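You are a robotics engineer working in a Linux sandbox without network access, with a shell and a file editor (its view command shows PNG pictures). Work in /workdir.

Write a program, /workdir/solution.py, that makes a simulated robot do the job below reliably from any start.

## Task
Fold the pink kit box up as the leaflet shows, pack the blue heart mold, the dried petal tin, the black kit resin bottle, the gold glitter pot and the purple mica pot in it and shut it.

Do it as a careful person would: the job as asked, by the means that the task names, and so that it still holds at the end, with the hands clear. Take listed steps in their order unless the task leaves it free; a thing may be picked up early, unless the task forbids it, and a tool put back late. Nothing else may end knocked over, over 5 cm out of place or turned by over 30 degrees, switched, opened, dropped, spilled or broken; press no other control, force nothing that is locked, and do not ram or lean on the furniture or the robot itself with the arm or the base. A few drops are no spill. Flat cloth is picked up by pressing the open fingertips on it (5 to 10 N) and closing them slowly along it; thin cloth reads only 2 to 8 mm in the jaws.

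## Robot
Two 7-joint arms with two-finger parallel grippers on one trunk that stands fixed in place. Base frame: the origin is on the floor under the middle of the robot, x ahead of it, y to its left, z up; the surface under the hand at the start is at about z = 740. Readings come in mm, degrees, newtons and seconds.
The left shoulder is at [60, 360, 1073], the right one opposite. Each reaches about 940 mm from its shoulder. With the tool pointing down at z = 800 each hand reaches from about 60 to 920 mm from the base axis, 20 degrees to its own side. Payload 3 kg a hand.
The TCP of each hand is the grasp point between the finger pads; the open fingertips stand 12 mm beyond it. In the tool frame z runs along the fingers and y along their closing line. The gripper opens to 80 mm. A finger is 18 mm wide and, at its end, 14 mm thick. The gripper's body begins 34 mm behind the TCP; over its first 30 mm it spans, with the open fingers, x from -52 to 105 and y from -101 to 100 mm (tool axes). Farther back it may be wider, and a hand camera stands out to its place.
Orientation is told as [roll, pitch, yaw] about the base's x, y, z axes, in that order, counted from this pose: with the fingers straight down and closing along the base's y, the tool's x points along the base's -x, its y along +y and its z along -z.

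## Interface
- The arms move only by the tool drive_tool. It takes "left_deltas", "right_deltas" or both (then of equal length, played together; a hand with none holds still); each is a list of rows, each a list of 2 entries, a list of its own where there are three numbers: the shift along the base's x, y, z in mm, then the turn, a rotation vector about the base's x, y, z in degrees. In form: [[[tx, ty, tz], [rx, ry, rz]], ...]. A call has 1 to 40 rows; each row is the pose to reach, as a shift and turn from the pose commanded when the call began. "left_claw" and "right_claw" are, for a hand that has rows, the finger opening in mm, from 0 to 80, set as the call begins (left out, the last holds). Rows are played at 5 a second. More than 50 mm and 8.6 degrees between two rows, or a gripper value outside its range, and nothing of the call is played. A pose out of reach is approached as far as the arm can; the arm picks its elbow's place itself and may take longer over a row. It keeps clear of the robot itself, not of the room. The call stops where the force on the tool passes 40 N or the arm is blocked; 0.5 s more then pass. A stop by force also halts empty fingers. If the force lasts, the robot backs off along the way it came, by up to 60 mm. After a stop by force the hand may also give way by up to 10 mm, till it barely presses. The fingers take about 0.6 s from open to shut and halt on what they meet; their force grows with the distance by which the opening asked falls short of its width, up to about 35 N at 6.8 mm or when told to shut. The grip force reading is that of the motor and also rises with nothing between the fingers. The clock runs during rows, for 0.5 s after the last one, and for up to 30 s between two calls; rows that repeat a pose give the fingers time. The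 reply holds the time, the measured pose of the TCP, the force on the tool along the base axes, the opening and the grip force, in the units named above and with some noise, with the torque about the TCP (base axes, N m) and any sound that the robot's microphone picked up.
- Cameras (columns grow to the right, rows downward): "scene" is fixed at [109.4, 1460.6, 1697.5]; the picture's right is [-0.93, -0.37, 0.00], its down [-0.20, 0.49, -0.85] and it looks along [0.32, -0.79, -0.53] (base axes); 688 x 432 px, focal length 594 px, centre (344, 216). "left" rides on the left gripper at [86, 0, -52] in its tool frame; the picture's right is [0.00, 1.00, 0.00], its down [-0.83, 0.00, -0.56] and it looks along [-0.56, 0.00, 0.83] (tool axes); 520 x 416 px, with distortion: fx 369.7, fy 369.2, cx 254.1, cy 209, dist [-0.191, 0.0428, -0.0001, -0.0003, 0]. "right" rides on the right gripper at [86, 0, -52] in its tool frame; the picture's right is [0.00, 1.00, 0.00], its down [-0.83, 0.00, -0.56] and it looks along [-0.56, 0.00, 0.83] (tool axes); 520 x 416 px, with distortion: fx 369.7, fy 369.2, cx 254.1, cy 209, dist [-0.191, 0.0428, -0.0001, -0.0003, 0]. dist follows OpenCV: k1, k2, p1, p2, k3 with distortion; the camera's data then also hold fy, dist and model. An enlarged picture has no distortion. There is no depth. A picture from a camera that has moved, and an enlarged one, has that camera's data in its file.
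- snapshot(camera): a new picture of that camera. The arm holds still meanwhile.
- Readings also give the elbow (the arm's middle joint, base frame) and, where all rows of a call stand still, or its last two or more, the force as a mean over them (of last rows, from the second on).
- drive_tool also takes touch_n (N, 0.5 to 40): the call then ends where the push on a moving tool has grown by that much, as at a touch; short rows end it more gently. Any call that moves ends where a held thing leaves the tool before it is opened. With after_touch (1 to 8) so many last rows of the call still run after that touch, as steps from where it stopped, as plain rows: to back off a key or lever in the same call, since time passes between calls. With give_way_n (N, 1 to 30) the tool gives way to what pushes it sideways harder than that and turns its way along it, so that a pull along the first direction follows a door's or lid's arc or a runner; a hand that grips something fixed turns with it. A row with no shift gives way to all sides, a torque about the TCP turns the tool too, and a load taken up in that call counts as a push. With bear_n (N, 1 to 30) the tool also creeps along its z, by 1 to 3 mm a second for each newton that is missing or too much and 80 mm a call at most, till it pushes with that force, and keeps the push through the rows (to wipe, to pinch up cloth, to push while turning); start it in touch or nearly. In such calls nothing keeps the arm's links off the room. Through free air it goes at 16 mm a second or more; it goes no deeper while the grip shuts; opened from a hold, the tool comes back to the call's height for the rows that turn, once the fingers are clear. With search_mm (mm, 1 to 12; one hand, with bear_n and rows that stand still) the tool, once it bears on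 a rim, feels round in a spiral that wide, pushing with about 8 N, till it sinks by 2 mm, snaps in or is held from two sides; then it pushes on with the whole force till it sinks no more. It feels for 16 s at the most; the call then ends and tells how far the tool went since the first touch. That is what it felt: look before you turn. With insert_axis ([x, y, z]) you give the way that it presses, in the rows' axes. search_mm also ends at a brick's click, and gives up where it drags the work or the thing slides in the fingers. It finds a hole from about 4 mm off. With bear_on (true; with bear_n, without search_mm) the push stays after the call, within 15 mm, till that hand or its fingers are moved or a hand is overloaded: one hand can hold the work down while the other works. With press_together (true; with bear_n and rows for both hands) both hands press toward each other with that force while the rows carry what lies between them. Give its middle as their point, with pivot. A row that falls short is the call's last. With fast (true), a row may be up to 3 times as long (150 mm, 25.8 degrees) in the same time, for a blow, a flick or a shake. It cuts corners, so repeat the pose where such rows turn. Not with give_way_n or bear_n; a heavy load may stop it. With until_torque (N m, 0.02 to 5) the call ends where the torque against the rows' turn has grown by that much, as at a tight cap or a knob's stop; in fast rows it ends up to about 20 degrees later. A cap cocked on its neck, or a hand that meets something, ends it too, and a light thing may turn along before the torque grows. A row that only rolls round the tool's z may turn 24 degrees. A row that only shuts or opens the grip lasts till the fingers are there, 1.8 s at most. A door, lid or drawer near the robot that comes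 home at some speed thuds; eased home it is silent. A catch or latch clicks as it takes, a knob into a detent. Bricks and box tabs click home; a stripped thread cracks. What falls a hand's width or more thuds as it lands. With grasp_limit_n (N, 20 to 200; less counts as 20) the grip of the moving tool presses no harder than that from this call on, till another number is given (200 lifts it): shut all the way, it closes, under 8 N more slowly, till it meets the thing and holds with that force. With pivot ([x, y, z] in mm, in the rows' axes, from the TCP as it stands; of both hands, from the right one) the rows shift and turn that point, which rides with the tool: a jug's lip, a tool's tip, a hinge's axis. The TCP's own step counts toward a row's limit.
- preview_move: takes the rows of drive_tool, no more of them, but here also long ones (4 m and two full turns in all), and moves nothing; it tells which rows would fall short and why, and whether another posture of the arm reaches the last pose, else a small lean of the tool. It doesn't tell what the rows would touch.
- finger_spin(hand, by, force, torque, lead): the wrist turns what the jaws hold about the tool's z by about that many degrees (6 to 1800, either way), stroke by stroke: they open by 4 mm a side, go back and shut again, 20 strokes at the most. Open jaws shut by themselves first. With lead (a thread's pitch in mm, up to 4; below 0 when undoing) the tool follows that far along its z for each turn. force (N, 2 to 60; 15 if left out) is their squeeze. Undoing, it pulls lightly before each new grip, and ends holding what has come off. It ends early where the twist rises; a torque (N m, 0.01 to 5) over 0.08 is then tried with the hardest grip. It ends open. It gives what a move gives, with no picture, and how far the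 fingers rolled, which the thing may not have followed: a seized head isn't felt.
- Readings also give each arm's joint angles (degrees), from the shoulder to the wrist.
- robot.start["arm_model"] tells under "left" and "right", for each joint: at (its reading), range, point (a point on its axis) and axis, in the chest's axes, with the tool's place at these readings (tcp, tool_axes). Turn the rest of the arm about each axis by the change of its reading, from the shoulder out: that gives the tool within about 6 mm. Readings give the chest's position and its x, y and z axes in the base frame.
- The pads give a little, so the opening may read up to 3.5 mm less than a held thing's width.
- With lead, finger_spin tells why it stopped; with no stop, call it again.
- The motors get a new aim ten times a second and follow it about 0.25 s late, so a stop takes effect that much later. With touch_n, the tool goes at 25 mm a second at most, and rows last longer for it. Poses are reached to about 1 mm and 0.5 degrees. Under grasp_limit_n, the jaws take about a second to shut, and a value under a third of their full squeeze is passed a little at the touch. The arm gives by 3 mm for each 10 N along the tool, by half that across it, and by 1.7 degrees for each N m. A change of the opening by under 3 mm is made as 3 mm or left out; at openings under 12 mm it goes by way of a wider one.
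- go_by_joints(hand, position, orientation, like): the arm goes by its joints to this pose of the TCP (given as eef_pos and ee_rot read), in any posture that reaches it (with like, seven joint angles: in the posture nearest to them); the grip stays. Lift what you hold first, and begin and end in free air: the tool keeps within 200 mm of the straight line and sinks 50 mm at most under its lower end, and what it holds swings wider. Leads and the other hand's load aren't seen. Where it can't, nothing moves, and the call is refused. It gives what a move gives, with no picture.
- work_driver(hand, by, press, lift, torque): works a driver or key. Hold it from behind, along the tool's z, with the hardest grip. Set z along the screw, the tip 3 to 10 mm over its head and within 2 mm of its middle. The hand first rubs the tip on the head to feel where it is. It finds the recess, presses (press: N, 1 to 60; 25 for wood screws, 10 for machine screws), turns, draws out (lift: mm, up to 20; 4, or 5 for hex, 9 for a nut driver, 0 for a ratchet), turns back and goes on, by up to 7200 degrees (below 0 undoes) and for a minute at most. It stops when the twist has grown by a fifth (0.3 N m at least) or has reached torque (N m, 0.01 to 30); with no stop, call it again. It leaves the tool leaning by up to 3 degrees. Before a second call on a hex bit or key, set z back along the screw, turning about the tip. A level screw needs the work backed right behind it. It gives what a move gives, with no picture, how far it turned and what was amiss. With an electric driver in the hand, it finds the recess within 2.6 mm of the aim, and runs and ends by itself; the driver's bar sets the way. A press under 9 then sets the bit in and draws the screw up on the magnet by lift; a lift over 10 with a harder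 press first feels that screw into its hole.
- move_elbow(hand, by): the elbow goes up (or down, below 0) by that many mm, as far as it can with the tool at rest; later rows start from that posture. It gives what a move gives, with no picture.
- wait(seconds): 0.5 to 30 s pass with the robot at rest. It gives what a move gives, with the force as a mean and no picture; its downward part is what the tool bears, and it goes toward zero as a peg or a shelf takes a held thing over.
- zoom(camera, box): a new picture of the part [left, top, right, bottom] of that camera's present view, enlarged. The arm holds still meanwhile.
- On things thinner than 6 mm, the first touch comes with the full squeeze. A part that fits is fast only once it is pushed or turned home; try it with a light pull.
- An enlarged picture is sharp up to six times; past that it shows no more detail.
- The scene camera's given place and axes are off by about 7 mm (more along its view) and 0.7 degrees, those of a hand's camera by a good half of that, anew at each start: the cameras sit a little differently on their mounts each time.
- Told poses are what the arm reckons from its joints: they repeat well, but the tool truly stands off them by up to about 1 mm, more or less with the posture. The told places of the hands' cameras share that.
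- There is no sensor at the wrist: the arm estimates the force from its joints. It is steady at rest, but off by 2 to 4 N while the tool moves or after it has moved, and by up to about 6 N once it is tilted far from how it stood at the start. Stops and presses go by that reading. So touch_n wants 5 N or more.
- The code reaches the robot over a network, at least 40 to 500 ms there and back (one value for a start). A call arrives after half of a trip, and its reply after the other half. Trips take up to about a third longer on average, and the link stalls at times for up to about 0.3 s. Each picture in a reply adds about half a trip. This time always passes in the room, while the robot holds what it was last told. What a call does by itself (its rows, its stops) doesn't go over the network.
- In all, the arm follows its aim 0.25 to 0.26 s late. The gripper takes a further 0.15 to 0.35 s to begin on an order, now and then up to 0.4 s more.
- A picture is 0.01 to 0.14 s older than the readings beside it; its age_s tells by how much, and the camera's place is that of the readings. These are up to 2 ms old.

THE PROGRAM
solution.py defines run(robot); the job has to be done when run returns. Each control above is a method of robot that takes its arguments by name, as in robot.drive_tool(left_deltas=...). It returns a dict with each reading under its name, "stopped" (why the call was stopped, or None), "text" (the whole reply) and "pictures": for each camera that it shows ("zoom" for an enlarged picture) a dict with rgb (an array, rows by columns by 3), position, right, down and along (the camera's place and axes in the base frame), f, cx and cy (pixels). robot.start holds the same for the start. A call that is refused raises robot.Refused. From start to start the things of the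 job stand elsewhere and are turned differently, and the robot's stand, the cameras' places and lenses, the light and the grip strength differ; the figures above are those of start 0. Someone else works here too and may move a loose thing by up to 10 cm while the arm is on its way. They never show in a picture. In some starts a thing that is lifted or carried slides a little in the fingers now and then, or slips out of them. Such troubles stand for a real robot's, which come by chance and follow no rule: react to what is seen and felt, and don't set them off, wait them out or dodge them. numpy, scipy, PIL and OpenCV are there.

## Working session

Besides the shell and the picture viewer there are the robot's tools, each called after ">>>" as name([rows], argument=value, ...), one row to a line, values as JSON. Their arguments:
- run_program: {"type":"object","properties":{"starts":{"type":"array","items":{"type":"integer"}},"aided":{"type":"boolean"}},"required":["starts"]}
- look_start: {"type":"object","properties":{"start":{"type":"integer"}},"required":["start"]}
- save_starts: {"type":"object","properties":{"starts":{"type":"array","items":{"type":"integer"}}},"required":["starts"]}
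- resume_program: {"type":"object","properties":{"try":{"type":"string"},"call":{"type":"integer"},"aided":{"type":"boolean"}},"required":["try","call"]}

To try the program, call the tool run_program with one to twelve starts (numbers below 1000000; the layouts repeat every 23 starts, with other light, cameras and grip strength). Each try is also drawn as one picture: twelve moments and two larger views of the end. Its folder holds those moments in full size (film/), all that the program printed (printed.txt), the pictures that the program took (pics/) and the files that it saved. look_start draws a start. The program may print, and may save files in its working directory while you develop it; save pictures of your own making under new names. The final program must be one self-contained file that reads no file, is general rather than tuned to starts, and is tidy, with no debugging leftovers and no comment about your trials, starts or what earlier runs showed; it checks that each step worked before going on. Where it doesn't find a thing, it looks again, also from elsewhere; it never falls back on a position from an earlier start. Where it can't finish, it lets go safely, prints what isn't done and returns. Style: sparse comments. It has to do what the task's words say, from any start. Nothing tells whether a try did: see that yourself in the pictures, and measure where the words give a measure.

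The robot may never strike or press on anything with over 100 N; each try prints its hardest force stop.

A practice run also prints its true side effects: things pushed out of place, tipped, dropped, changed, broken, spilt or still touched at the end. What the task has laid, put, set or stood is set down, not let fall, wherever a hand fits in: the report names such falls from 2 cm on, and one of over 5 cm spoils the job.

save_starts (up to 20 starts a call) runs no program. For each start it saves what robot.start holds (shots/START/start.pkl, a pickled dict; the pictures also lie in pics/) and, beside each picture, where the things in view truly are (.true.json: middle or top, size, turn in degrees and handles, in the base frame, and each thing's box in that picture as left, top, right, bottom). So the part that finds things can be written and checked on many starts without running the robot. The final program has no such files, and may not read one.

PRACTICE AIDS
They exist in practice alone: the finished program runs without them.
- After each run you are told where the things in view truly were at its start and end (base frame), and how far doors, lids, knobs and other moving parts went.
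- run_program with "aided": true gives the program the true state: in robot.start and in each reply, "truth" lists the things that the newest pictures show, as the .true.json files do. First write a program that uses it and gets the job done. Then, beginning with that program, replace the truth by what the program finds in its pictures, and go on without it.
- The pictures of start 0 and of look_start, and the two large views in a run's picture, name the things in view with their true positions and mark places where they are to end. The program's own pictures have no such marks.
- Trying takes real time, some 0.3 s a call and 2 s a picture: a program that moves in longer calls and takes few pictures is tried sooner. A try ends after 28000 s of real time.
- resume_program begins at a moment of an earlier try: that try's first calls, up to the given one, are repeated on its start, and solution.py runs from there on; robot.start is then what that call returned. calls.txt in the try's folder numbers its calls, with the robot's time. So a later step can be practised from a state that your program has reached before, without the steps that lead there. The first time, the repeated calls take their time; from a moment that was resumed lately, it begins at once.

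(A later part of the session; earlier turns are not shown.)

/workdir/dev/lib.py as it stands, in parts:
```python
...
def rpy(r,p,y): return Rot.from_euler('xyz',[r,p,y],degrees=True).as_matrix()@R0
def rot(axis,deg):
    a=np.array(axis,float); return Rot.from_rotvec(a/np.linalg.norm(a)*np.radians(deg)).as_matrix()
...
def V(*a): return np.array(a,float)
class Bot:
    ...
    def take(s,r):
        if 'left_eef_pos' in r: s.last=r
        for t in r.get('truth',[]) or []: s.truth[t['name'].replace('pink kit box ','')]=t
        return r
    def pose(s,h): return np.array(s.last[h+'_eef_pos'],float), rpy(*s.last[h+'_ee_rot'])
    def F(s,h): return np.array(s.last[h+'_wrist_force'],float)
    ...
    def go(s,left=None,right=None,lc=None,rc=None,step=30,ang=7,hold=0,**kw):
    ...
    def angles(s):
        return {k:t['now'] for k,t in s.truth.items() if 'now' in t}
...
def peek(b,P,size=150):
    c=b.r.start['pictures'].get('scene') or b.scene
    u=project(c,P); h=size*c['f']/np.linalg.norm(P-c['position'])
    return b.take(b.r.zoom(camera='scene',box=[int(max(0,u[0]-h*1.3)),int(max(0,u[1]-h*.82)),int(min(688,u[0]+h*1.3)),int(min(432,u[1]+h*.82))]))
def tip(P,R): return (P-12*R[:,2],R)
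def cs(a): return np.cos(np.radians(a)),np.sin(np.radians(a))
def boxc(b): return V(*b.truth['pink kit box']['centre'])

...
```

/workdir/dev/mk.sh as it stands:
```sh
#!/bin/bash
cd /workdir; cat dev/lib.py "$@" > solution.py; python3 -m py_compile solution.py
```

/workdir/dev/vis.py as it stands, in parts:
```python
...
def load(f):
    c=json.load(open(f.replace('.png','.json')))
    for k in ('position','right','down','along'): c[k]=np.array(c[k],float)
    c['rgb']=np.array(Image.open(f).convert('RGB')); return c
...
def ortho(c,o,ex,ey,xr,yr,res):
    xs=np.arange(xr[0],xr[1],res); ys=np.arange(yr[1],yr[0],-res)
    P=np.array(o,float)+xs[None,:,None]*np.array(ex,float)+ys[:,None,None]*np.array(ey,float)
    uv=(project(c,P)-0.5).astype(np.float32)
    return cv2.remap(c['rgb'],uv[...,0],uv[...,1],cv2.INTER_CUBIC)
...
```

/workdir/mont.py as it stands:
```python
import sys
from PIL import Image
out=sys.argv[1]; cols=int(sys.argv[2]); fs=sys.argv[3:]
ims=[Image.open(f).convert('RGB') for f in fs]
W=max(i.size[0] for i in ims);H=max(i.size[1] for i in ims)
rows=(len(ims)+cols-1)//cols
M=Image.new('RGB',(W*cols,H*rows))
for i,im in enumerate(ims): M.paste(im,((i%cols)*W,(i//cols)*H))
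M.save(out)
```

>>> resume_program(try="006_start0", call=4, aided=true)

```text
start 0: the program ran to its end; ended at 13 s after 9 calls; force stops 0; side effects: kit box is still touched; kit box front is still touched; picture: runs/007_start0/film.png
truly, at the start (base frame, mm): pink kit box middle [615.0, 173.0, 741.0], turned 0.0 degrees; blue heart mold middle [748.0, -193.0, 757.0], turned -93.0 degrees; pink kit box inside top [614.0, 175.0, 743.0], turned 0.0 degrees; dried petal tin middle [618.0, -197.0, 757.0], turned -85.0 degrees; black kit resin bottle middle [740.0, -108.0, 758.0], turned -84.0 degrees; gold glitter pot middle [650.0, -111.0, 759.0], turned -78.0 degrees; purple mica pot middle [566.0, -120.0, 759.0], turned -96.0 degrees; kit goods board middle [657.0, -153.0, 744.0], turned -88.0 degrees; pink kit box back wall middle [614.0, 286.0, 741.0], turned to -0.0 degrees (shut 90.0, open 0.0); pink kit box right back ear middle [732.0, 286.0, 741.0], turned to 0.0 degrees (shut 90.0, open 0.0); pink kit box right side middle [733.0, 173.0, 741.0], turned to 0.0 degrees (shut 90.0, open 0.0); pink kit box lid middle [614.0, 394.0, 741.0], turned to 0.0 degrees (shut 90.0, open 0.0); pink kit box left back ear middle [496.0, 285.0, 741.0], turned to 0.0 degrees (shut 90.0, open 0.0); pink kit box left side middle [496.0, 173.0, 741.0], turned to -0.0 degrees (shut 90.0, open 0.0); pink kit box right lid wing middle [721.0, 398.0, 741.0], turned to 0.0 degrees (shut 90.0, open 0.0); pink kit box inner wall middle [615.0, 0.0, 741.0], turned to -0.0 degrees (shut 90.0, open 0.0)
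truly, at the end (base frame, mm): pink kit box middle [599.0, 173.0, 741.0], turned -1.0 degrees; blue heart mold middle [748.0, -193.0, 757.0], turned -93.0 degrees; pink kit box inside top [599.0, 175.0, 743.0], turned -1.0 degrees; dried petal tin middle [618.0, -197.0, 757.0], turned -85.0 degrees; black kit resin bottle middle [740.0, -108.0, 758.0], turned -84.0 degrees; purple mica pot middle [566.0, -120.0, 759.0], turned -96.0 degrees; pink kit box front wall middle [596.0, 60.0, 741.0], turned to -0.0 degrees (shut 90.0, open 0.0); pink kit box right back ear middle [719.0, 283.0, 742.0], turned to 0.0 degrees (shut 90.0, open 0.0); pink kit box wall top middle [596.0, 30.0, 741.0], turned to 0.1 degrees (shut 90.0, open 0.0); pink kit box right side middle [717.0, 171.0, 742.0], turned to 0.1 degrees (shut 90.0, open 0.0); pink kit box left front ear middle [478.0, 63.0, 742.0], turned to 0.0 degrees (shut 90.0, open 0.0); pink kit box inner wall middle [595.0, 1.0, 742.0], turned to 0.0 degrees (shut 90.0, open 0.0); pink kit box left side middle [481.0, 176.0, 742.0], turned to 0.1 degrees (shut 90.0, open 0.0); pink kit box right front ear middle [714.0, 58.0, 742.0], turned to 0.0 degrees (shut 90.0, open 0.0); pink kit box right lid wing middle [711.0, 395.0, 742.0], turned to 0.0 degrees (shut 90.0, open 0.0); pink kit box back wall middle [601.0, 286.0, 741.0], turned to 0.0 degrees (shut 90.0, open 0.0)
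truly, parts that move: pink kit box back wall turns from 90 (shut) to 0 (open) degrees: -0 at the start, -0 to -0 on the way, 0 at the end; pink kit box right back ear turns from 90 (shut) to 0 (open) degrees: 0 at the start, 0 to 0 on the way, 0 at the end; pink kit box right side turns from 90 (shut) to 0 (open) degrees: 0 at the start, 0 to 0.1 on the way, 0.1 at the end; pink kit box lid turns from 90 (shut) to 0 (open) degrees: 0 at the start, 0 to 0 on the way, 0 at the end; pink kit box left back ear turns from 90 (shut) to 0 (open) degrees: 0 at the start, 0 to 0.1 on the way, 0.1 at the end; pink kit box left side turns from 90 (shut) to 0 (open) degrees: -0 at the start, -0 to 0.1 on the way, 0.1 at the end; pink kit box right lid wing turns from 90 (shut) to 0 (open) degrees: 0 at the start, 0 to 0 on the way, 0 at the end; pink kit box inner wall turns from 90 (shut) to 0 (open) degrees: -0 at the start, -0 to -0 on the way, 0 at the end
 l:[699.7 330.  950.2] [0.  0.1 0. ] F[-1.4 -0.1  0.4] w0.0 r:[570.1 102.7 755.3] [ 0.  -0.1  0. ] F[-2.6 -4.3 16.3] w60.1
x30 65 left hand would fall short: row 1 (row 1: the arm is stretched; short by 31.0 mm and 4.0 degrees; no clear posture reaches the last pose from here; it does with the tool turned by [0.0, -30.0, 0.0] degrees about the base axes)
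x30 120 left hand would fall short: row 1 (row 1: the arm is stretched; short by 23.0 mm and 3.0 degrees; no clear posture reaches the last pose from here; it does with the tool turned by [0.0, -30.0, 0.0] degrees about the base axes)
x0 65 every row is in reach
x0 120 every row is in reach
x15 65 every row is in reach
x15 120 every row is in reach
y18 65 every row is in reach
y18 120 every row is in reach
time_s: 13.2
left_eef_pos: [762.5, 238.1, 767.1]
left_ee_rot: [0.0, 0.2, 0.1]
left_wrist_force: [-1.7, -0.5, 1.5]
left_torque: [0.08, -0.12, -0.05]
left_width: 0.0
left_gripper_force: 27.5
left_joint angles: [8.2, 53.1, 2.0, 83.6, -2.2, 43.6, 11.1]
left_elbow: [359.0, 313.9, 1197.2]
right_eef_pos: [570.2, 102.8, 755.3]
right_ee_rot: [0.0, -0.1, 0.0]
right_wrist_force: [-1.4, -3.4, 13.6]
right_still pressing with: 15
right_torque: [-0.12, -0.03, 0.11]
right_width: 60.1
right_gripper_force: 0.2
right_joint angles: [35.4, 50.9, 7.7, 90.6, -9.6, 39.0, 47.8]
right_elbow: [296.0, -179.1, 1208.9]
left joints allow a turn about the tool's z of: [240.0, -90.0]
chest position: [-0.3, -0.1, 1073.0]
chest axes: [[1.0, -0.0001, 0.0003], [0.0001, 1.0, 0.0001], [-0.0003, -0.0001, 1.0]]
```

```bash
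cd /workdir; cat > dev/e1.py <<'E'
def run(robot):
    b=Bot(robot)
    for name,Rw,off in (('x0',rpy(0,0,0),20),('x18',rpy(0,18,0),20),('y0',rpy(0,0,-90),25),('y18',rot(Y,18)@rpy(0,0,-90),25)):
        c=boxc(b); c[2]=740
        b.go(left=[tip(c+V(143.5+off,70,80),Rw),tip(c+V(143.5+off,70,15),Rw)],hold=1)
        r=b.go(left=tip(c+V(143.5+off,70,-10),Rw),step=3,touch_n=5); print(name,'touch',b.pose('left')[0],b.F('left'))
        p,R=b.pose('left')
        z=p[2]-0.3
        b.go(left=[(V(p[0],p[1],z),Rw),(V(p[0]-20,p[1],z),Rw)],step=2,touch_n=7); print('edge',b.pose('left')[0],b.F('left'),boxc(b))
        p,R=b.pose('left')
        o=p-V(52,0,0)
        for a in (0,8,20):
            b.go(left=(o+50.5*V(cs(a)[0],0,cs(a)[1]),Rw),step=2,hold=2); print(a,b.pose('left')[0],b.F('left'),b.F('right'),b.angles().get('right side'),boxc(b))
            if a==0: peek(b,c+V(143,65,0),40)
        p,R=b.pose('left')
        b.go(left=[(p+V(10,0,0),Rw),(p+V(10,0,60),Rw)],hold=2); print('after',b.angles().get('right side'))
E
dev/mk.sh dev/e1.py; cat > dev/last.sh <<'E'
#!/bin/bash
cd /workdir; d=$(ls -d runs/* | tail -1); [ -n "$1" ] && head -$1 $d/printed.txt; python3 mont.py pics/a.png ${2:-2} $(ls $d/pics/*.png | grep -v /000_ | tail -${3:-6})
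E
chmod +x dev/last.sh
```

```text
(no output)
```

>>> resume_program(try="006_start0", call=4, aided=true)

```text
start 0: the program crashed; ended at 18 s after 4 calls; force stops 0; side effects: kit box is still touched; kit box front is still touched; picture: runs/008_start0/film.png
truly, at the start (base frame, mm): pink kit box middle [615.0, 173.0, 741.0], turned 0.0 degrees; blue heart mold middle [748.0, -193.0, 757.0], turned -93.0 degrees; pink kit box inside top [614.0, 175.0, 743.0], turned 0.0 degrees; dried petal tin middle [618.0, -197.0, 757.0], turned -85.0 degrees; black kit resin bottle middle [740.0, -108.0, 758.0], turned -84.0 degrees; gold glitter pot middle [650.0, -111.0, 759.0], turned -78.0 degrees; purple mica pot middle [566.0, -120.0, 759.0], turned -96.0 degrees; kit goods board middle [657.0, -153.0, 744.0], turned -88.0 degrees; pink kit box back wall middle [614.0, 286.0, 741.0], turned to -0.0 degrees (shut 90.0, open 0.0); pink kit box right back ear middle [732.0, 286.0, 741.0], turned to 0.0 degrees (shut 90.0, open 0.0); pink kit box right side middle [733.0, 173.0, 741.0], turned to 0.0 degrees (shut 90.0, open 0.0); pink kit box lid middle [614.0, 394.0, 741.0], turned to 0.0 degrees (shut 90.0, open 0.0); pink kit box left back ear middle [496.0, 285.0, 741.0], turned to 0.0 degrees (shut 90.0, open 0.0); pink kit box left side middle [496.0, 173.0, 741.0], turned to -0.0 degrees (shut 90.0, open 0.0); pink kit box right lid wing middle [721.0, 398.0, 741.0], turned to 0.0 degrees (shut 90.0, open 0.0); pink kit box inner wall middle [615.0, 0.0, 741.0], turned to -0.0 degrees (shut 90.0, open 0.0)
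truly, at the end (base frame, mm): pink kit box middle [599.0, 173.0, 741.0], turned -1.0 degrees; pink kit box inside top [599.0, 175.0, 743.0], turned -1.0 degrees; dried petal tin middle [618.0, -197.0, 757.0], turned -85.0 degrees; black kit resin bottle middle [740.0, -108.0, 758.0], turned -84.0 degrees; purple mica pot middle [566.0, -120.0, 759.0], turned -96.0 degrees; pink kit box front wall middle [596.0, 60.0, 741.0], turned to -0.0 degrees (shut 90.0, open 0.0); pink kit box right back ear middle [719.0, 283.0, 742.0], turned to 0.0 degrees (shut 90.0, open 0.0); pink kit box wall top middle [596.0, 30.0, 741.0], turned to 0.1 degrees (shut 90.0, open 0.0); pink kit box right side middle [717.0, 171.0, 742.0], turned to 0.0 degrees (shut 90.0, open 0.0); pink kit box left front ear middle [478.0, 63.0, 742.0], turned to 0.0 degrees (shut 90.0, open 0.0); pink kit box inner wall middle [595.0, 1.0, 742.0], turned to 0.0 degrees (shut 90.0, open 0.0); pink kit box left side middle [481.0, 176.0, 742.0], turned to 0.1 degrees (shut 90.0, open 0.0); pink kit box right front ear middle [714.0, 58.0, 742.0], turned to 0.0 degrees (shut 90.0, open 0.0); pink kit box right lid wing middle [711.0, 395.0, 742.0], turned to 0.0 degrees (shut 90.0, open 0.0); pink kit box back wall middle [601.0, 286.0, 741.0], turned to 0.0 degrees (shut 90.0, open 0.0); pink kit box left back ear middle [483.0, 288.0, 742.0], turned to 0.1 degrees (shut 90.0, open 0.0)
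truly, parts that move: pink kit box back wall turns from 90 (shut) to 0 (open) degrees: -0 at the start, -0 to -0 on the way, 0 at the end; pink kit box right back ear turns from 90 (shut) to 0 (open) degrees: 0 at the start, 0 to 0 on the way, 0 at the end; pink kit box right side turns from 90 (shut) to 0 (open) degrees: 0 at the start, 0 to 0.1 on the way, 0 at the end; pink kit box lid turns from 90 (shut) to 0 (open) degrees: 0 at the start, 0 to 0 on the way, 0 at the end; pink kit box left back ear turns from 90 (shut) to 0 (open) degrees: 0 at the start, 0 to 0.1 on the way, 0.1 at the end; pink kit box left side turns from 90 (shut) to 0 (open) degrees: -0 at the start, -0 to 0.1 on the way, 0.1 at the end; pink kit box right lid wing turns from 90 (shut) to 0 (open) degrees: 0 at the start, 0 to 0 on the way, 0 at the end; pink kit box inner wall turns from 90 (shut) to 0 (open) degrees: -0 at the start, -0 to -0 on the way, 0 at the end
x0 touch [762.  242.8 752.1] [-1.5 -0.7  0.4]
edge [758.8 243.  752.1] [-1.9 -0.2  4.4] [599. 173. 741.]
0 [757.5 243.2 752.1] [ 0.5 -1.   3.2] [-1.7 -3.1 14.3] 0.0 [599. 173. 741.]
Traceback (most recent call last):
  File "solution.py", line 94, in run
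    if a==0: peek(b,c+V(143,65,0),40)
             ~~~~^^^^^^^^^^^^^^^^^^^^
  File "solution.py", line 69, in peek
    c=b.r.start['pictures'].get('scene') or b.scene
                                            ^^^^^^^
AttributeError: 'Bot' object has no attribute 'scene'
```

```bash
/workdir/dev/last.sh 1
```

```text
x0 touch [762.  242.8 752.1] [-1.5 -0.7  0.4]ls: cannot access 'runs/008_start0/pics/*.png': No such file or directory
Traceback (most recent call last):
  File "/workdir/mont.py", line 5, in <module>
    W=max(i.size[0] for i in ims);H=max(i.size[1] for i in ims)
ValueError: max() iterable argument is empty
```

View /workdir/pics/a.png

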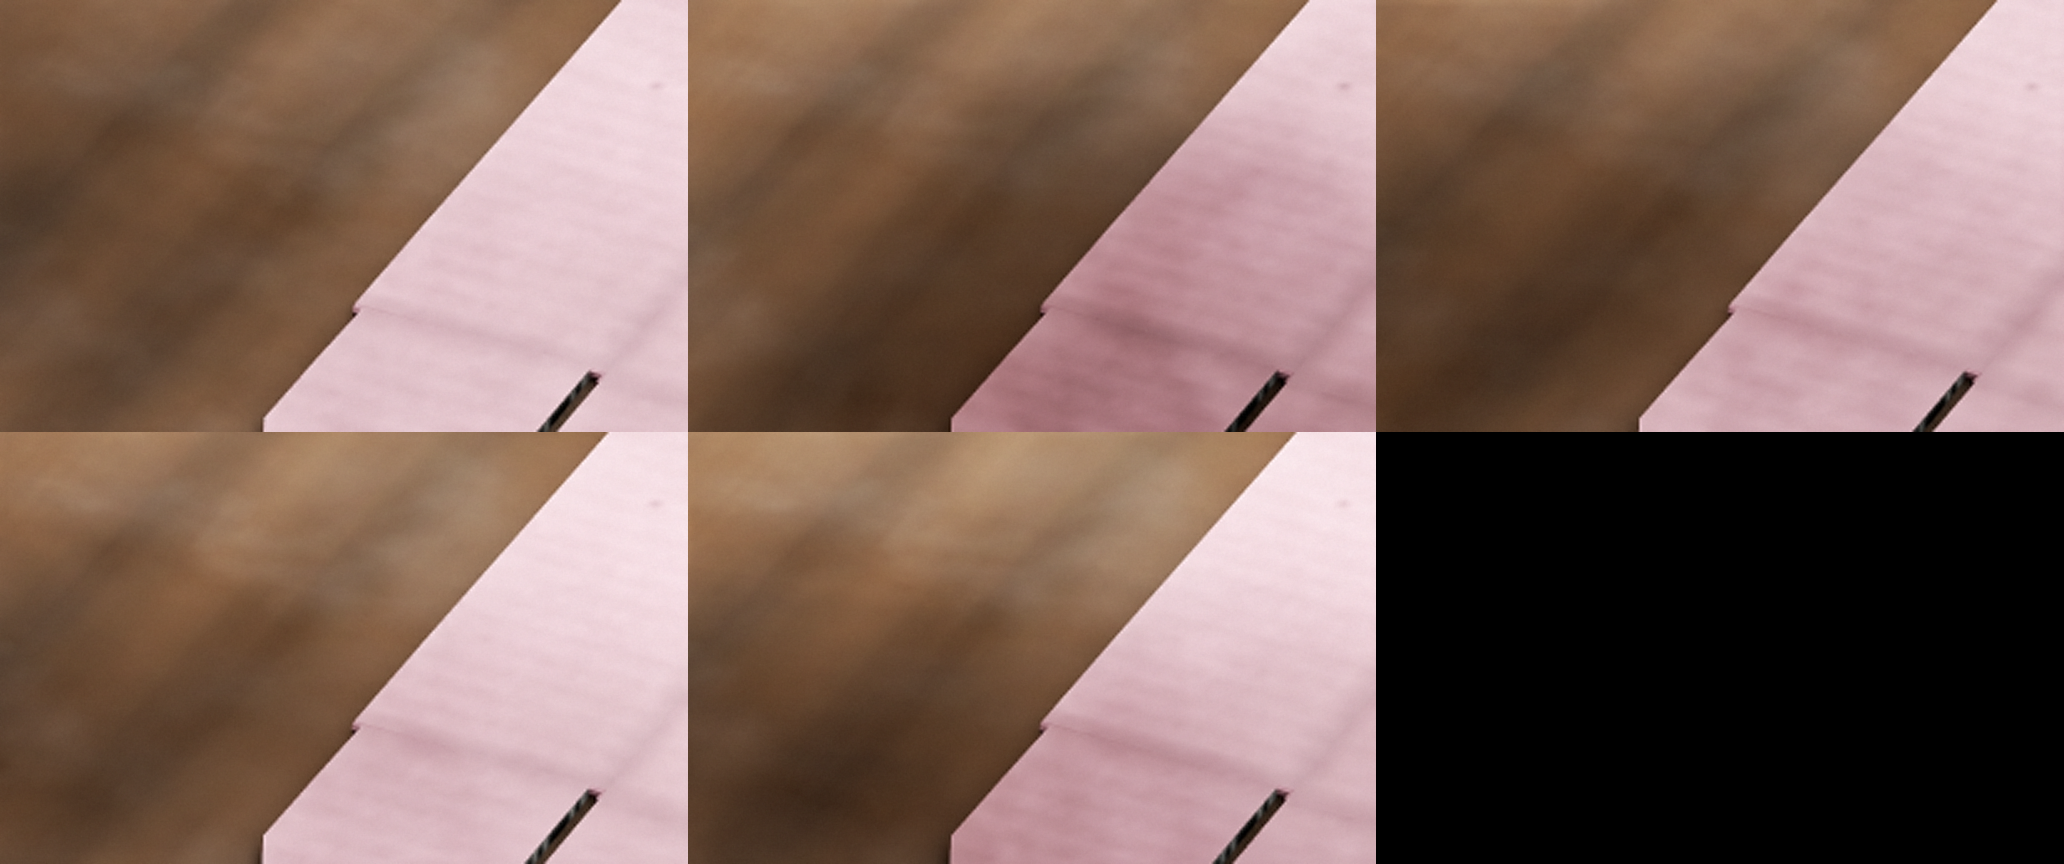

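```bash
cd /workdir; python3 - <<'E'
s=open('dev/lib.py').read()
s=s.replace("    c=b.r.start['pictures'].get('scene') or b.scene\n","    if not hasattr(b,'scene'): b.scene=b.r.start['pictures'].get('scene') or b.r.snapshot(camera='scene')['pictures']['scene']\n    c=b.scene\n")
open('dev/lib.py','w').write(s)
E
cat > dev/e1.py <<'E'
def run(robot):
    b=Bot(robot)
    for name,Rw,off in (('x0',rpy(0,0,0),9),('x18',rpy(0,18,0),8.5),('y0',rpy(0,0,-90),13.3),('y18',rot(Y,18)@rpy(0,0,-90),12.7)):
        c=boxc(b); c[2]=740; c[0]+=1
        b.go(left=[tip(c+V(143.5+off+8,70,80),Rw),tip(c+V(143.5+off+8,70,15),Rw)],hold=1)
        r=b.go(left=tip(c+V(143.5+off+8,70,-10),Rw),step=3,touch_n=5); print(name,'touch',b.pose('left')[0],b.F('left'))
        p,R=b.pose('left')
        z=p[2]-0.3
        x=tip(c+V(143.5+off,70,0),Rw)[0][0]
        for d in (2,0,-1,-2):
            b.go(left=(V(x+d,p[1],z),Rw),step=2,hold=2); print('edge',d,b.pose('left')[0],b.F('left'),b.F('right'),boxc(b))
        peek(b,c+V(143,65,0),40)
        o=V(x-52,p[1],z)
        for a in (8,20):
            b.go(left=(o+50*V(cs(a)[0],0,cs(a)[1]),Rw),step=2,hold=2); print(a,b.pose('left')[0],b.F('left'),b.F('right'),b.angles().get('right side'),boxc(b))
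        p,R=b.pose('left')
        b.go(left=[(p+V(10,0,0),Rw),(p+V(10,0,60),Rw)],hold=2); print('after',b.angles().get('right side'))
E
dev/mk.sh dev/e1.py
```

```text
(no output)
```

>>> resume_program(try="006_start0", call=4, aided=true)

```text
start 0: the program ran to its end; ended at 72 s after 41 calls; force stops 0; side effects: kit box is still touched; kit box front is still touched; picture: runs/009_start0/film.png
truly, at the start (base frame, mm): pink kit box middle [615.0, 173.0, 741.0], turned 0.0 degrees; blue heart mold middle [748.0, -193.0, 757.0], turned -93.0 degrees; pink kit box inside top [614.0, 175.0, 743.0], turned 0.0 degrees; dried petal tin middle [618.0, -197.0, 757.0], turned -85.0 degrees; black kit resin bottle middle [740.0, -108.0, 758.0], turned -84.0 degrees; gold glitter pot middle [650.0, -111.0, 759.0], turned -78.0 degrees; purple mica pot middle [566.0, -120.0, 759.0], turned -96.0 degrees; kit goods board middle [657.0, -153.0, 744.0], turned -88.0 degrees; pink kit box back wall middle [614.0, 286.0, 741.0], turned to -0.0 degrees (shut 90.0, open 0.0); pink kit box right back ear middle [732.0, 286.0, 741.0], turned to 0.0 degrees (shut 90.0, open 0.0); pink kit box right side middle [733.0, 173.0, 741.0], turned to 0.0 degrees (shut 90.0, open 0.0); pink kit box lid middle [614.0, 394.0, 741.0], turned to 0.0 degrees (shut 90.0, open 0.0); pink kit box left back ear middle [496.0, 285.0, 741.0], turned to 0.0 degrees (shut 90.0, open 0.0); pink kit box left side middle [496.0, 173.0, 741.0], turned to -0.0 degrees (shut 90.0, open 0.0); pink kit box right lid wing middle [721.0, 398.0, 741.0], turned to 0.0 degrees (shut 90.0, open 0.0); pink kit box inner wall middle [615.0, 0.0, 741.0], turned to -0.0 degrees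 (shut 90.0, open 0.0)
truly, at the end (base frame, mm): pink kit box middle [596.0, 176.0, 741.0], turned 0.0 degrees; blue heart mold middle [748.0, -193.0, 757.0], turned -93.0 degrees; pink kit box inside top [596.0, 177.0, 743.0], turned 0.0 degrees; black kit resin bottle middle [740.0, -108.0, 758.0], turned -84.0 degrees; purple mica pot middle [566.0, -120.0, 759.0], turned -96.0 degrees; pink kit box front wall middle [596.0, 62.0, 741.0], turned to -0.0 degrees (shut 90.0, open 0.0); pink kit box wall top middle [596.0, 32.0, 741.0], turned to 0.1 degrees (shut 90.0, open 0.0); pink kit box left front ear middle [478.0, 62.0, 742.0], turned to 0.2 degrees (shut 90.0, open 0.0); pink kit box inner wall middle [597.0, 3.0, 742.0], turned to 0.0 degrees (shut 90.0, open 0.0); pink kit box right back ear middle [713.0, 289.0, 742.0], turned to 0.0 degrees (shut 90.0, open 0.0); pink kit box left side middle [477.0, 175.0, 742.0], turned to 0.1 degrees (shut 90.0, open 0.0); pink kit box right side middle [714.0, 176.0, 741.0], turned to 0.0 degrees (shut 90.0, open 0.0); pink kit box right front ear middle [714.0, 64.0, 742.0], turned to 0.0 degrees (shut 90.0, open 0.0); pink kit box back wall middle [595.0, 289.0, 741.0], turned to 0.0 degrees (shut 90.0, open 0.0); pink kit box right lid wing middle [702.0, 401.0, 742.0], turned to 0.0 degrees (shut 90.0, open 0.0); pink kit box left back ear middle [477.0, 287.0, 742.0], turned to 0.0 degrees (shut 90.0, open 0.0)
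truly, parts that move: pink kit box back wall turns from 90 (shut) to 0 (open) degrees: -0 at the start, -0 to -0 on the way, 0 at the end; pink kit box right back ear turns from 90 (shut) to 0 (open) degrees: 0 at the start, 0 to 0 on the way, 0 at the end; pink kit box right side turns from 90 (shut) to 0 (open) degrees: 0 at the start, 0 to 12.6 on the way, 0 at the end; pink kit box lid turns from 90 (shut) to 0 (open) degrees: 0 at the start, 0 to 0 on the way, 0 at the end; pink kit box left back ear turns from 90 (shut) to 0 (open) degrees: 0 at the start, 0 to 0.1 on the way, 0 at the end; pink kit box left side turns from 90 (shut) to 0 (open) degrees: -0 at the start, -0 to 0.1 on the way, 0.1 at the end; pink kit box right lid wing turns from 90 (shut) to 0 (open) degrees: 0 at the start, 0 to 0 on the way, 0 at the end; pink kit box inner wall turns from 90 (shut) to 0 (open) degrees: -0 at the start, -0 to -0 on the way, 0 at the end
x0 touch [760.3 242.9 752. ] [-1.2  0.   1. ]
edge 2 [755.4 243.2 752.1] [ 0.2 -0.2  2.3] [-1.5 -3.3 14. ] [599. 173. 741.]
edge 0 [753.2 243.1 752. ] [ 1.5 -0.9  2. ] [-1.5 -3.1 14.2] [599. 173. 741.]
edge -1 [753.1 243.2 752.1] [ 3.8 -0.4  1.4] [-1.8 -3.1 14.2] [599. 173. 741.]
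edge -2 [752.4 244.2 752.3] [ 5.4 -0.2  2.3] [-2.  -3.  15.4] [598. 173. 741.]
8 [751.3 243.8 757.9] [3.5 0.3 0.2] [-2.4 -2.8 15.3] 5.1 [598. 174. 741.]
20 [747.6 242.7 769. ] [ 0.9 -0.8  0.9] [-1.9 -1.6 14.8] -0.0 [597. 174. 741.]
after -0.0
x18 touch [761.5 244.9 754.2] [-0.6 -1.1  2.4]
edge 2 [756.3 245.3 754.2] [1.1 0.3 1.9] [-0.1 -0.8 15.6] [597. 175. 741.]
edge 0 [754.3 245.3 754.2] [ 1.1 -1.   2.1] [ 0.2 -0.7 15.7] [597. 175. 741.]
edge -1 [753.5 245.  754.4] [1.4 0.5 2.1] [ 0.  -0.6 15.6] [597. 175. 741.]
edge -2 [753.  245.1 754.3] [1.6 0.1 2.4] [-0.2 -0.6 15.7] [597. 175. 741.]
8 [751.3 245.  760.6] [ 1.  -1.2  0.3] [ 0.  -0.9 15.7] 0.0 [597. 175. 741.]
20 [749.5 245.1 770.9] [-0.6 -1.7  0.4] [ 0.  -0.6 15.7] 0.0 [597. 175. 741.]
after 0.0
y0 touch [762.7 244.7 752.2] [-0.2 -0.8  1.9]
edge 2 [757.1 245.4 752.2] [0.5 0.5 2.8] [ 0.2 -0.5 15.8] [597. 175. 741.]
edge 0 [756.3 245.4 752.1] [1.6 1.  2.1] [ 0.1 -0.7 15.6] [597. 175. 741.]
edge -1 [754.6 245.2 752.2] [ 2.4 -1.5  2.8] [ 0.1 -0.7 15.7] [597. 175. 741.]
edge -2 [754.2 245.6 752.2] [ 4.9 -1.6  2.2] [-0.3 -0.7 15.8] [597. 175. 741.]
8 [753.2 246.3 756.5] [ 2.1 -0.1 -0.9] [-0.9 -0.8 16.1] 4.7 [596. 175. 741.]
20 [750.5 247.  766.2] [ 3.6  0.7 -2.6] [-2.2 -1.5 15. ] 12.6 [595. 176. 742.]
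after -0.0
y18 touch [764.  246.9 755.7] [-1.  -1.   1.8]
edge 2 [758.  246.8 755.6] [-0.6 -0.8  3. ] [-1.4 -0.5 14.5] [595. 176. 741.]
edge 0 [757.  246.5 755.3] [2.  0.1 3.5] [-1.5 -0.4 14.5] [595. 176. 741.]
edge -1 [756.1 246.7 755.7] [ 2.5 -2.9  4. ] [-1.4 -0.5 14.7] [595. 176. 741.]
edge -2 [755.1 246.7 755.6] [ 2.5 -2.4  4.4] [-1.3 -0.5 14.5] [596. 176. 741.]
8 [753.3 246.9 761.9] [-0.4 -1.1  0.1] [-1.5 -0.5 14.6] 0.0 [596. 176. 741.]
20 [751.9 246.5 772.4] [-0.5 -1.7  1.4] [-1.3 -0.3 14.6] 0.0 [596. 176. 741.]
after 0.0
```

```bash
cd /workdir; cat > dev/e1.py <<'E'
def run(robot):
    b=Bot(robot)
    b.go(right=b.cmd['right'],hold=4,bear_n=28,bear_on=True)
    Rw=rpy(0,0,-90); off=13.3; yy=70
    c=boxc(b); c[2]=740; c[0]+=0.5
    b.go(left=[tip(c+V(143.5+off+8,yy,80),Rw),tip(c+V(143.5+off+8,yy,15),Rw)],hold=1)
    r=b.go(left=tip(c+V(143.5+off+8,yy,-10),Rw),step=3,touch_n=5)
    def at(a,rad,dz=0): return tip(c+V(91.5+off+rad*cs(a)[0],yy,rad*cs(a)[1]+dz),Rw)
    def rep(t): print(t,b.pose('left')[0]-b.cmd['left'][0],b.F('left'),b.F('right'),b.angles().get('right side'),boxc(b))
    b.go(left=at(0,49,-0.3),step=2,hold=2); rep(0)
    for a in (10,20,30,45):
        b.go(left=at(a,48),step=2,hold=2); rep(a)
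    def release(t):
        p0=b.cmd['left']
        b.go(left=tip(c+V(175,yy,12),Rw),step=5,hold=2); rep('released')
        b.take(robot.wait(seconds=5)); rep('5s')
    b.go(left=at(60,46),step=2,hold=2); rep(60)
    b.go(left=at(75,44),step=2,hold=2); rep(75)
    b.go(left=at(90,42),step=2,hold=2); rep(90)
    peek(b,c+V(90,0,20),150)
    release(90)
    for A in (110,130,150):
        a0=b.angles()['right side']
        b.go(left=tip(c+V(175,yy,max(1,52*cs(a0)[1]-10)),Rw))
        b.go(left=[at(a,46,-4) for a in np.arange(a0,90,10)]+[at(a,44,2) for a in np.arange(90,A+1,10)],step=3,hold=2); rep(A)
        b.go(left=[at(a,44,2) for a in np.arange(A,89,-10)],step=5)
        release(A)
    peek(b,c+V(90,0,20),150)
E
dev/mk.sh dev/e1.py
```

```text
(no output)
```

>>> resume_program(try="006_start0", call=4, aided=true)

```text
start 0: the program ran to its end; ended at 111 s after 32 calls; force stops 0; side effects: kit box is still touched; kit box front is still touched; picture: runs/010_start0/film.png
truly, at the start (base frame, mm): pink kit box middle [615.0, 173.0, 741.0], turned 0.0 degrees; blue heart mold middle [748.0, -193.0, 757.0], turned -93.0 degrees; pink kit box inside top [614.0, 175.0, 743.0], turned 0.0 degrees; dried petal tin middle [618.0, -197.0, 757.0], turned -85.0 degrees; black kit resin bottle middle [740.0, -108.0, 758.0], turned -84.0 degrees; gold glitter pot middle [650.0, -111.0, 759.0], turned -78.0 degrees; purple mica pot middle [566.0, -120.0, 759.0], turned -96.0 degrees; kit goods board middle [657.0, -153.0, 744.0], turned -88.0 degrees; pink kit box back wall middle [614.0, 286.0, 741.0], turned to -0.0 degrees (shut 90.0, open 0.0); pink kit box right back ear middle [732.0, 286.0, 741.0], turned to 0.0 degrees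 (shut 90.0, open 0.0); pink kit box right side middle [733.0, 173.0, 741.0], turned to 0.0 degrees (shut 90.0, open 0.0); pink kit box lid middle [614.0, 394.0, 741.0], turned to 0.0 degrees (shut 90.0, open 0.0); pink kit box left back ear middle [496.0, 285.0, 741.0], turned to 0.0 degrees (shut 90.0, open 0.0); pink kit box left side middle [496.0, 173.0, 741.0], turned to -0.0 degrees (shut 90.0, open 0.0); pink kit box right lid wing middle [721.0, 398.0, 741.0], turned to 0.0 degrees (shut 90.0, open 0.0); pink kit box inner wall middle [615.0, 0.0, 741.0], turned to -0.0 degrees (shut 90.0, open 0.0)
truly, at the end (base frame, mm): pink kit box middle [598.0, 176.0, 741.0], turned -1.0 degrees; blue heart mold middle [748.0, -193.0, 757.0], turned -93.0 degrees; pink kit box inside top [598.0, 177.0, 743.0], turned -1.0 degrees; dried petal tin middle [618.0, -197.0, 757.0], turned -85.0 degrees; black kit resin bottle middle [740.0, -108.0, 758.0], turned -84.0 degrees; purple mica pot middle [566.0, -120.0, 759.0], turned -96.0 degrees; pink kit box front wall middle [597.0, 62.0, 741.0], turned to -0.0 degrees (shut 90.0, open 0.0); pink kit box wall top middle [597.0, 33.0, 741.0], turned to 0.2 degrees (shut 90.0, open 0.0); pink kit box right back ear middle [698.0, 287.0, 767.0], turned to -3.9 degrees (shut 90.0, open 0.0); pink kit box left front ear middle [479.0, 64.0, 742.0], turned to 0.0 degrees (shut 90.0, open 0.0); pink kit box right side middle [695.0, 175.0, 768.0], turned to 78.4 degrees (shut 90.0, open 0.0); pink kit box inner wall middle [597.0, 3.0, 742.0], turned to 0.0 degrees (shut 90.0, open 0.0); pink kit box left side middle [480.0, 177.0, 742.0], turned to 0.1 degrees (shut 90.0, open 0.0); pink kit box right front ear middle [696.0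, 62.0, 767.0], turned to -4.0 degrees (shut 90.0, open 0.0); pink kit box right lid wing middle [708.0, 399.0, 742.0], turned to 0.0 degrees (shut 90.0, open 0.0); pink kit box back wall middle [600.0, 289.0, 742.0], turned to 0.0 degrees (shut 90.0, open 0.0)
truly, parts that move: pink kit box back wall turns from 90 (shut) to 0 (open) degrees: -0 at the start, -0 to -0 on the way, 0 at the end; pink kit box right back ear turns from 90 (shut) to 0 (open) degrees: 0 at the start, -16.2 to 0 on the way, -3.9 at the end; pink kit box right side turns from 90 (shut) to 0 (open) degrees: 0 at the start, 0 to 142.5 on the way, 78.4 at the end; pink kit box lid turns from 90 (shut) to 0 (open) degrees: 0 at the start, 0 to 0 on the way, 0 at the end; pink kit box left back ear turns from 90 (shut) to 0 (open) degrees: 0 at the start, 0 to 0.1 on the way, 0.1 at the end; pink kit box left side turns from 90 (shut) to 0 (open) degrees: -0 at the start, -0 to 0.1 on the way, 0.1 at the end; pink kit box right lid wing turns from 90 (shut) to 0 (open) degrees: 0 at the start, 0 to 0 on the way, 0 at the end; pink kit box inner wall turns from 90 (shut) to 0 (open) degrees: -0 at the start, -0 to -0 on the way, 0 at the end
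0 [2.8 1.8 1. ] [8.7 0.8 1. ] [-5.5 -6.2 28.8] 0.6 [598. 174. 741.]
10 [ 2.8  2.8 -0.1] [ 8.1  2.2 -1. ] [-5.7 -6.2 28.8] 8.8 [598. 175. 741.]
20 [ 3.2  3.2 -0.6] [ 9.8  1.8 -2.3] [-5.9 -5.9 28.8] 17.3 [598. 175. 741.]
30 [3.3 3.3 0.3] [ 8.2  4.6 -0.5] [-6.5 -6.8 29.2] 27.3 [598. 175. 741.]
45 [3.4 3.1 2. ] [7.6 3.3 2.4] [-6.4 -6.5 29. ] 42.2 [598. 175. 741.]
60 [4.4 3.6 4.6] [7.7 3.1 6.5] [-6.  -6.5 28.7] 56.6 [598. 175. 741.]
75 [2.9 1.7 3.1] [5.1 1.3 6.5] [-5.8 -6.3 28.7] 72.6 [598. 175. 741.]
90 [1.4 0.8 1.7] [ 3.9 -0.4  3.2] [-6.  -6.  28.6] 87.8 [598. 175. 741.]
released [ 0.1  0.6 -0.7] [-0.9 -0.2  0.6] [-5.5 -5.5 28. ] 43.8 [598. 175. 741.]
5s [ 0.1  0.6 -0.6] [-0.8 -0.3  1. ] [-5.  -5.1 28.2] 43.8 [598. 175. 741.]
110 [ 1.7  0.8 -0.3] [ 3.3  0.4 -0.8] [-5.  -5.  28.2] 107.6 [598. 175. 741.]
released [ 0.3  0.2 -0.7] [-0.6 -0.9  1.2] [-4.1 -4.4 27.3] 55.1 [598. 175. 741.]
5s [ 0.3  0.1 -0.7] [-0.6 -1.   1.6] [-4.  -4.  27.7] 55.1 [598. 175. 741.]
130 [1.1 0.4 0.9] [ 2.5 -0.9  4.4] [-3.7 -3.8 27.5] 128.3 [598. 175. 741.]
released [0.3 0.  0.2] [-1.5 -0.1  1.1] [-3.6 -3.7 27.3] 66.8 [598. 176. 741.]
5s [0.3 0.1 0.2] [-1.4 -0.1  1.5] [-3.4 -3.3 27.2] 66.8 [598. 176. 741.]
150 [2.7 0.7 4.7] [ 4.2 -0.7 11.4] [-2.9 -2.9 27. ] 142.5 [598. 176. 741.]
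released [-0.1  0.1 -0.3] [-0.1 -0.4 -0.1] [-3.  -2.9 27. ] 78.4 [598. 176. 741.]
5s [-0.1  0.  -0.3] [ 0.1 -0.4 -0.2] [-2.9 -2.6 27. ] 78.4 [598. 176. 741.]
```

```bash
cd /workdir
cat > t4.py <<'E'
import sys,glob; sys.path.insert(0,'dev')
from vis import *
ims=[]
for i in range(20):
    c=load(f'shots/{i}/pics/000_scene.png')
    xr=(400,1100);yr=(-400,700)
    im=ortho(c,[0,0,740],[1,0,0],[0,1,0],xr,yr,2.5)
    for x in (480,600,900): cv2.line(im,(int((x-400)/2.5),0),(int((x-400)/2.5),500),(0,255,255),1)
    for y in (-50,0,500): cv2.line(im,(0,int((700-y)/2.5)),(500,int((700-y)/2.5)),(0,255,255),1)
    cv2.putText(im,str(i),(3,20),0,0.7,(255,255,0),2)
    ims.append(im)
ims.append(ims[0]*0)
Image.fromarray(np.vstack([np.hstack(ims[i*7:i*7+7]) for i in range(3)])).save('pics/a.png')
E
python3 t4.py
cat > dev/e1.py <<'E'
def run(robot):
    b=Bot(robot)
    b.go(right=(V(560,-250,950),rpy(0,0,0)),left=(V(600,250,900),rpy(0,0,0)),lc=70)
    s=1
    for name,Rh,N in (('up',rpy(0,0,0),15),('x20',rpy(0,20,0),8),('x-20',rpy(0,-20,0),8),('x35',rpy(0,35,0),8),('x35',rpy(0,35,0),20),('x10',rpy(0,10,0),8),('y10',rpy(10,0,0),8)):
        c=boxc(b); c[2]=743
        b.go(left=tip(c+V(0,40,20),Rh),hold=1)
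        r=b.go(left=tip(c+V(0,40,-10),Rh),step=3,touch_n=6)
        p,R=b.pose('left'); z=p[2]-N*0.3
        b.go(left=[(V(p[0],p[1],z),Rh),(V(p[0]+30*s,p[1],z),Rh)],step=4,hold=2); print(name,N,p[2],b.F('left'),boxc(b)-c,b.truth['pink kit box']['yaw'])
        b.go(left=(b.cmd['left'][0]+V(0,0,30),Rh)); s=-s
E
dev/mk.sh dev/e1.py
```

```text
(no output)
```

>>> run_program(starts=[0], aided=true)

```text
start 0: the program ran to its end; ended at 53 s after 29 calls; force stops 1, the hardest at 40 N; side effects: none; picture: runs/011_start0/film.png
truly, at the start (base frame, mm): pink kit box middle [615.0, 173.0, 741.0], turned 0.0 degrees; blue heart mold middle [748.0, -193.0, 757.0], turned -93.0 degrees; pink kit box inside top [614.0, 175.0, 743.0], turned 0.0 degrees; dried petal tin middle [618.0, -197.0, 757.0], turned -85.0 degrees; black kit resin bottle middle [740.0, -108.0, 758.0], turned -84.0 degrees; gold glitter pot middle [650.0, -111.0, 759.0], turned -78.0 degrees; purple mica pot middle [566.0, -120.0, 759.0], turned -96.0 degrees; kit goods board middle [657.0, -153.0, 744.0], turned -88.0 degrees; pink kit box back wall middle [614.0, 286.0, 741.0], turned to -0.0 degrees (shut 90.0, open 0.0); pink kit box right back ear middle [732.0, 286.0, 741.0], turned to 0.0 degrees (shut 90.0, open 0.0); pink kit box right side middle [733.0, 173.0, 741.0], turned to 0.0 degrees (shut 90.0, open 0.0); pink kit box lid middle [614.0, 394.0, 741.0], turned to 0.0 degrees (shut 90.0, open 0.0); pink kit box left back ear middle [496.0, 285.0, 741.0], turned to 0.0 degrees (shut 90.0, open 0.0); pink kit box left side middle [496.0, 173.0, 741.0], turned to -0.0 degrees (shut 90.0, open 0.0); pink kit box right lid wing middle [721.0, 398.0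, 741.0], turned to 0.0 degrees (shut 90.0, open 0.0); pink kit box inner wall middle [615.0, 0.0, 741.0], turned to -0.0 degrees (shut 90.0, open 0.0)
truly, at the end (base frame, mm): pink kit box middle [643.0, 172.0, 742.0], turned 2.0 degrees; blue heart mold middle [748.0, -193.0, 757.0], turned -93.0 degrees; pink kit box inside top [643.0, 174.0, 743.0], turned 2.0 degrees; dried petal tin middle [618.0, -197.0, 757.0], turned -85.0 degrees; black kit resin bottle middle [740.0, -108.0, 758.0], turned -84.0 degrees; gold glitter pot middle [650.0, -111.0, 759.0], turned -78.0 degrees; purple mica pot middle [566.0, -120.0, 759.0], turned -96.0 degrees; pink kit box back wall middle [639.0, 285.0, 742.0], turned to -0.0 degrees (shut 90.0, open 0.0); pink kit box right side middle [761.0, 176.0, 742.0], turned to 0.1 degrees (shut 90.0, open 0.0); pink kit box left side middle [525.0, 168.0, 742.0], turned to 0.2 degrees (shut 90.0, open 0.0); pink kit box right back ear middle [757.0, 289.0, 742.0], turned to 0.1 degrees (shut 90.0, open 0.0); pink kit box left back ear middle [521.0, 280.0, 742.0], turned to 0.3 degrees (shut 90.0, open 0.0); pink kit box front wall middle [648.0, 59.0, 742.0], turned to 0.0 degrees (shut 90.0, open 0.0); pink kit box wall top middle [649.0, 29.0, 742.0], turned to 0.0 degrees (shut 90.0, open 0.0); pink kit box lid middle [635.0, 393.0, 741.0], turned to 0.0 degrees (shut 90.0, open 0.0); pink kit box right front ear middle [766.0, 64.0, 742.0], turned to 0.1 degrees (shut 90.0, open 0.0)
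truly, parts that move: pink kit box back wall turns from 90 (shut) to 0 (open) degrees: -0 at the start, -0 to -0 on the way, -0 at the end; pink kit box right back ear turns from 90 (shut) to 0 (open) degrees: 0 at the start, 0 to 0.1 on the way, 0.1 at the end; pink kit box right side turns from 90 (shut) to 0 (open) degrees: 0 at the start, 0 to 0.1 on the way, 0.1 at the end; pink kit box lid turns from 90 (shut) to 0 (open) degrees: 0 at the start, 0 to 0 on the way, 0 at the end; pink kit box left back ear turns from 90 (shut) to 0 (open) degrees: 0 at the start, 0 to 0.3 on the way, 0.3 at the end; pink kit box left side turns from 90 (shut) to 0 (open) degrees: -0 at the start, -0 to 0.2 on the way, 0.2 at the end; pink kit box right lid wing turns from 90 (shut) to 0 (open) degrees: 0 at the start, 0 to 0 on the way, 0 at the end; pink kit box inner wall turns from 90 (shut) to 0 (open) degrees: -0 at the start, -0 to -0 on the way, -0 at the end
   !! stops so far: 1, the hardest at 40 N | stopped in row 10 (left hand): the force on the tool passed its limit at 40 N (the readings are from after the stop); the commanded pose is now the measured one
up 15 755.1 [-1.5  0.3  3.8] [16.  0. -2.] 0.0
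   !! stops so far: 1, the hardest at 40 N
   !! stops so far: 1, the hardest at 40 N
   !! stops so far: 1, the hardest at 40 N
   !! stops so far: 1, the hardest at 40 N
x20 8 757.5 [3.2 0.8 6.6] [-18.   0.  -2.] 1.0
   !! stops so far: 1, the hardest at 40 N
   !! stops so far: 1, the hardest at 40 N
   !! stops so far: 1, the hardest at 40 N
   !! stops so far: 1, the hardest at 40 N
x-20 8 757.6 [-4.6 -0.9  5.2] [21. -1. -2.] 1.0
   !! stops so far: 1, the hardest at 40 N
   !! stops so far: 1, the hardest at 40 N
   !! stops so far: 1, the hardest at 40 N
   !! stops so far: 1, the hardest at 40 N
x35 8 757.9 [4.2 0.8 7.7] [-22.   0.  -2.] 1.0
   !! stops so far: 1, the hardest at 40 N
   !! stops so far: 1, the hardest at 40 N
   !! stops so far: 1, the hardest at 40 N
   !! stops so far: 1, the hardest at 40 N
x35 20 757.9 [-5.6 -1.1 16.3] [27. -1. -2.] 1.0
   !! stops so far: 1, the hardest at 40 N
   !! stops so far: 1, the hardest at 40 N
   !! stops so far: 1, the hardest at 40 N
   !! stops so far: 1, the hardest at 40 N
x10 8 756.3 [3.2 0.5 7.6] [-17.   0.  -2.] 1.0
   !! stops so far: 1, the hardest at 40 N
   !! stops so far: 1, the hardest at 40 N
   !! stops so far: 1, the hardest at 40 N
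   !! stops so far: 1, the hardest at 40 N
y10 8 763.2 [-1.7 -1.2  7. ] [25.  1. -2.] 2.0
   !! stops so far: 1, the hardest at 40 N
```

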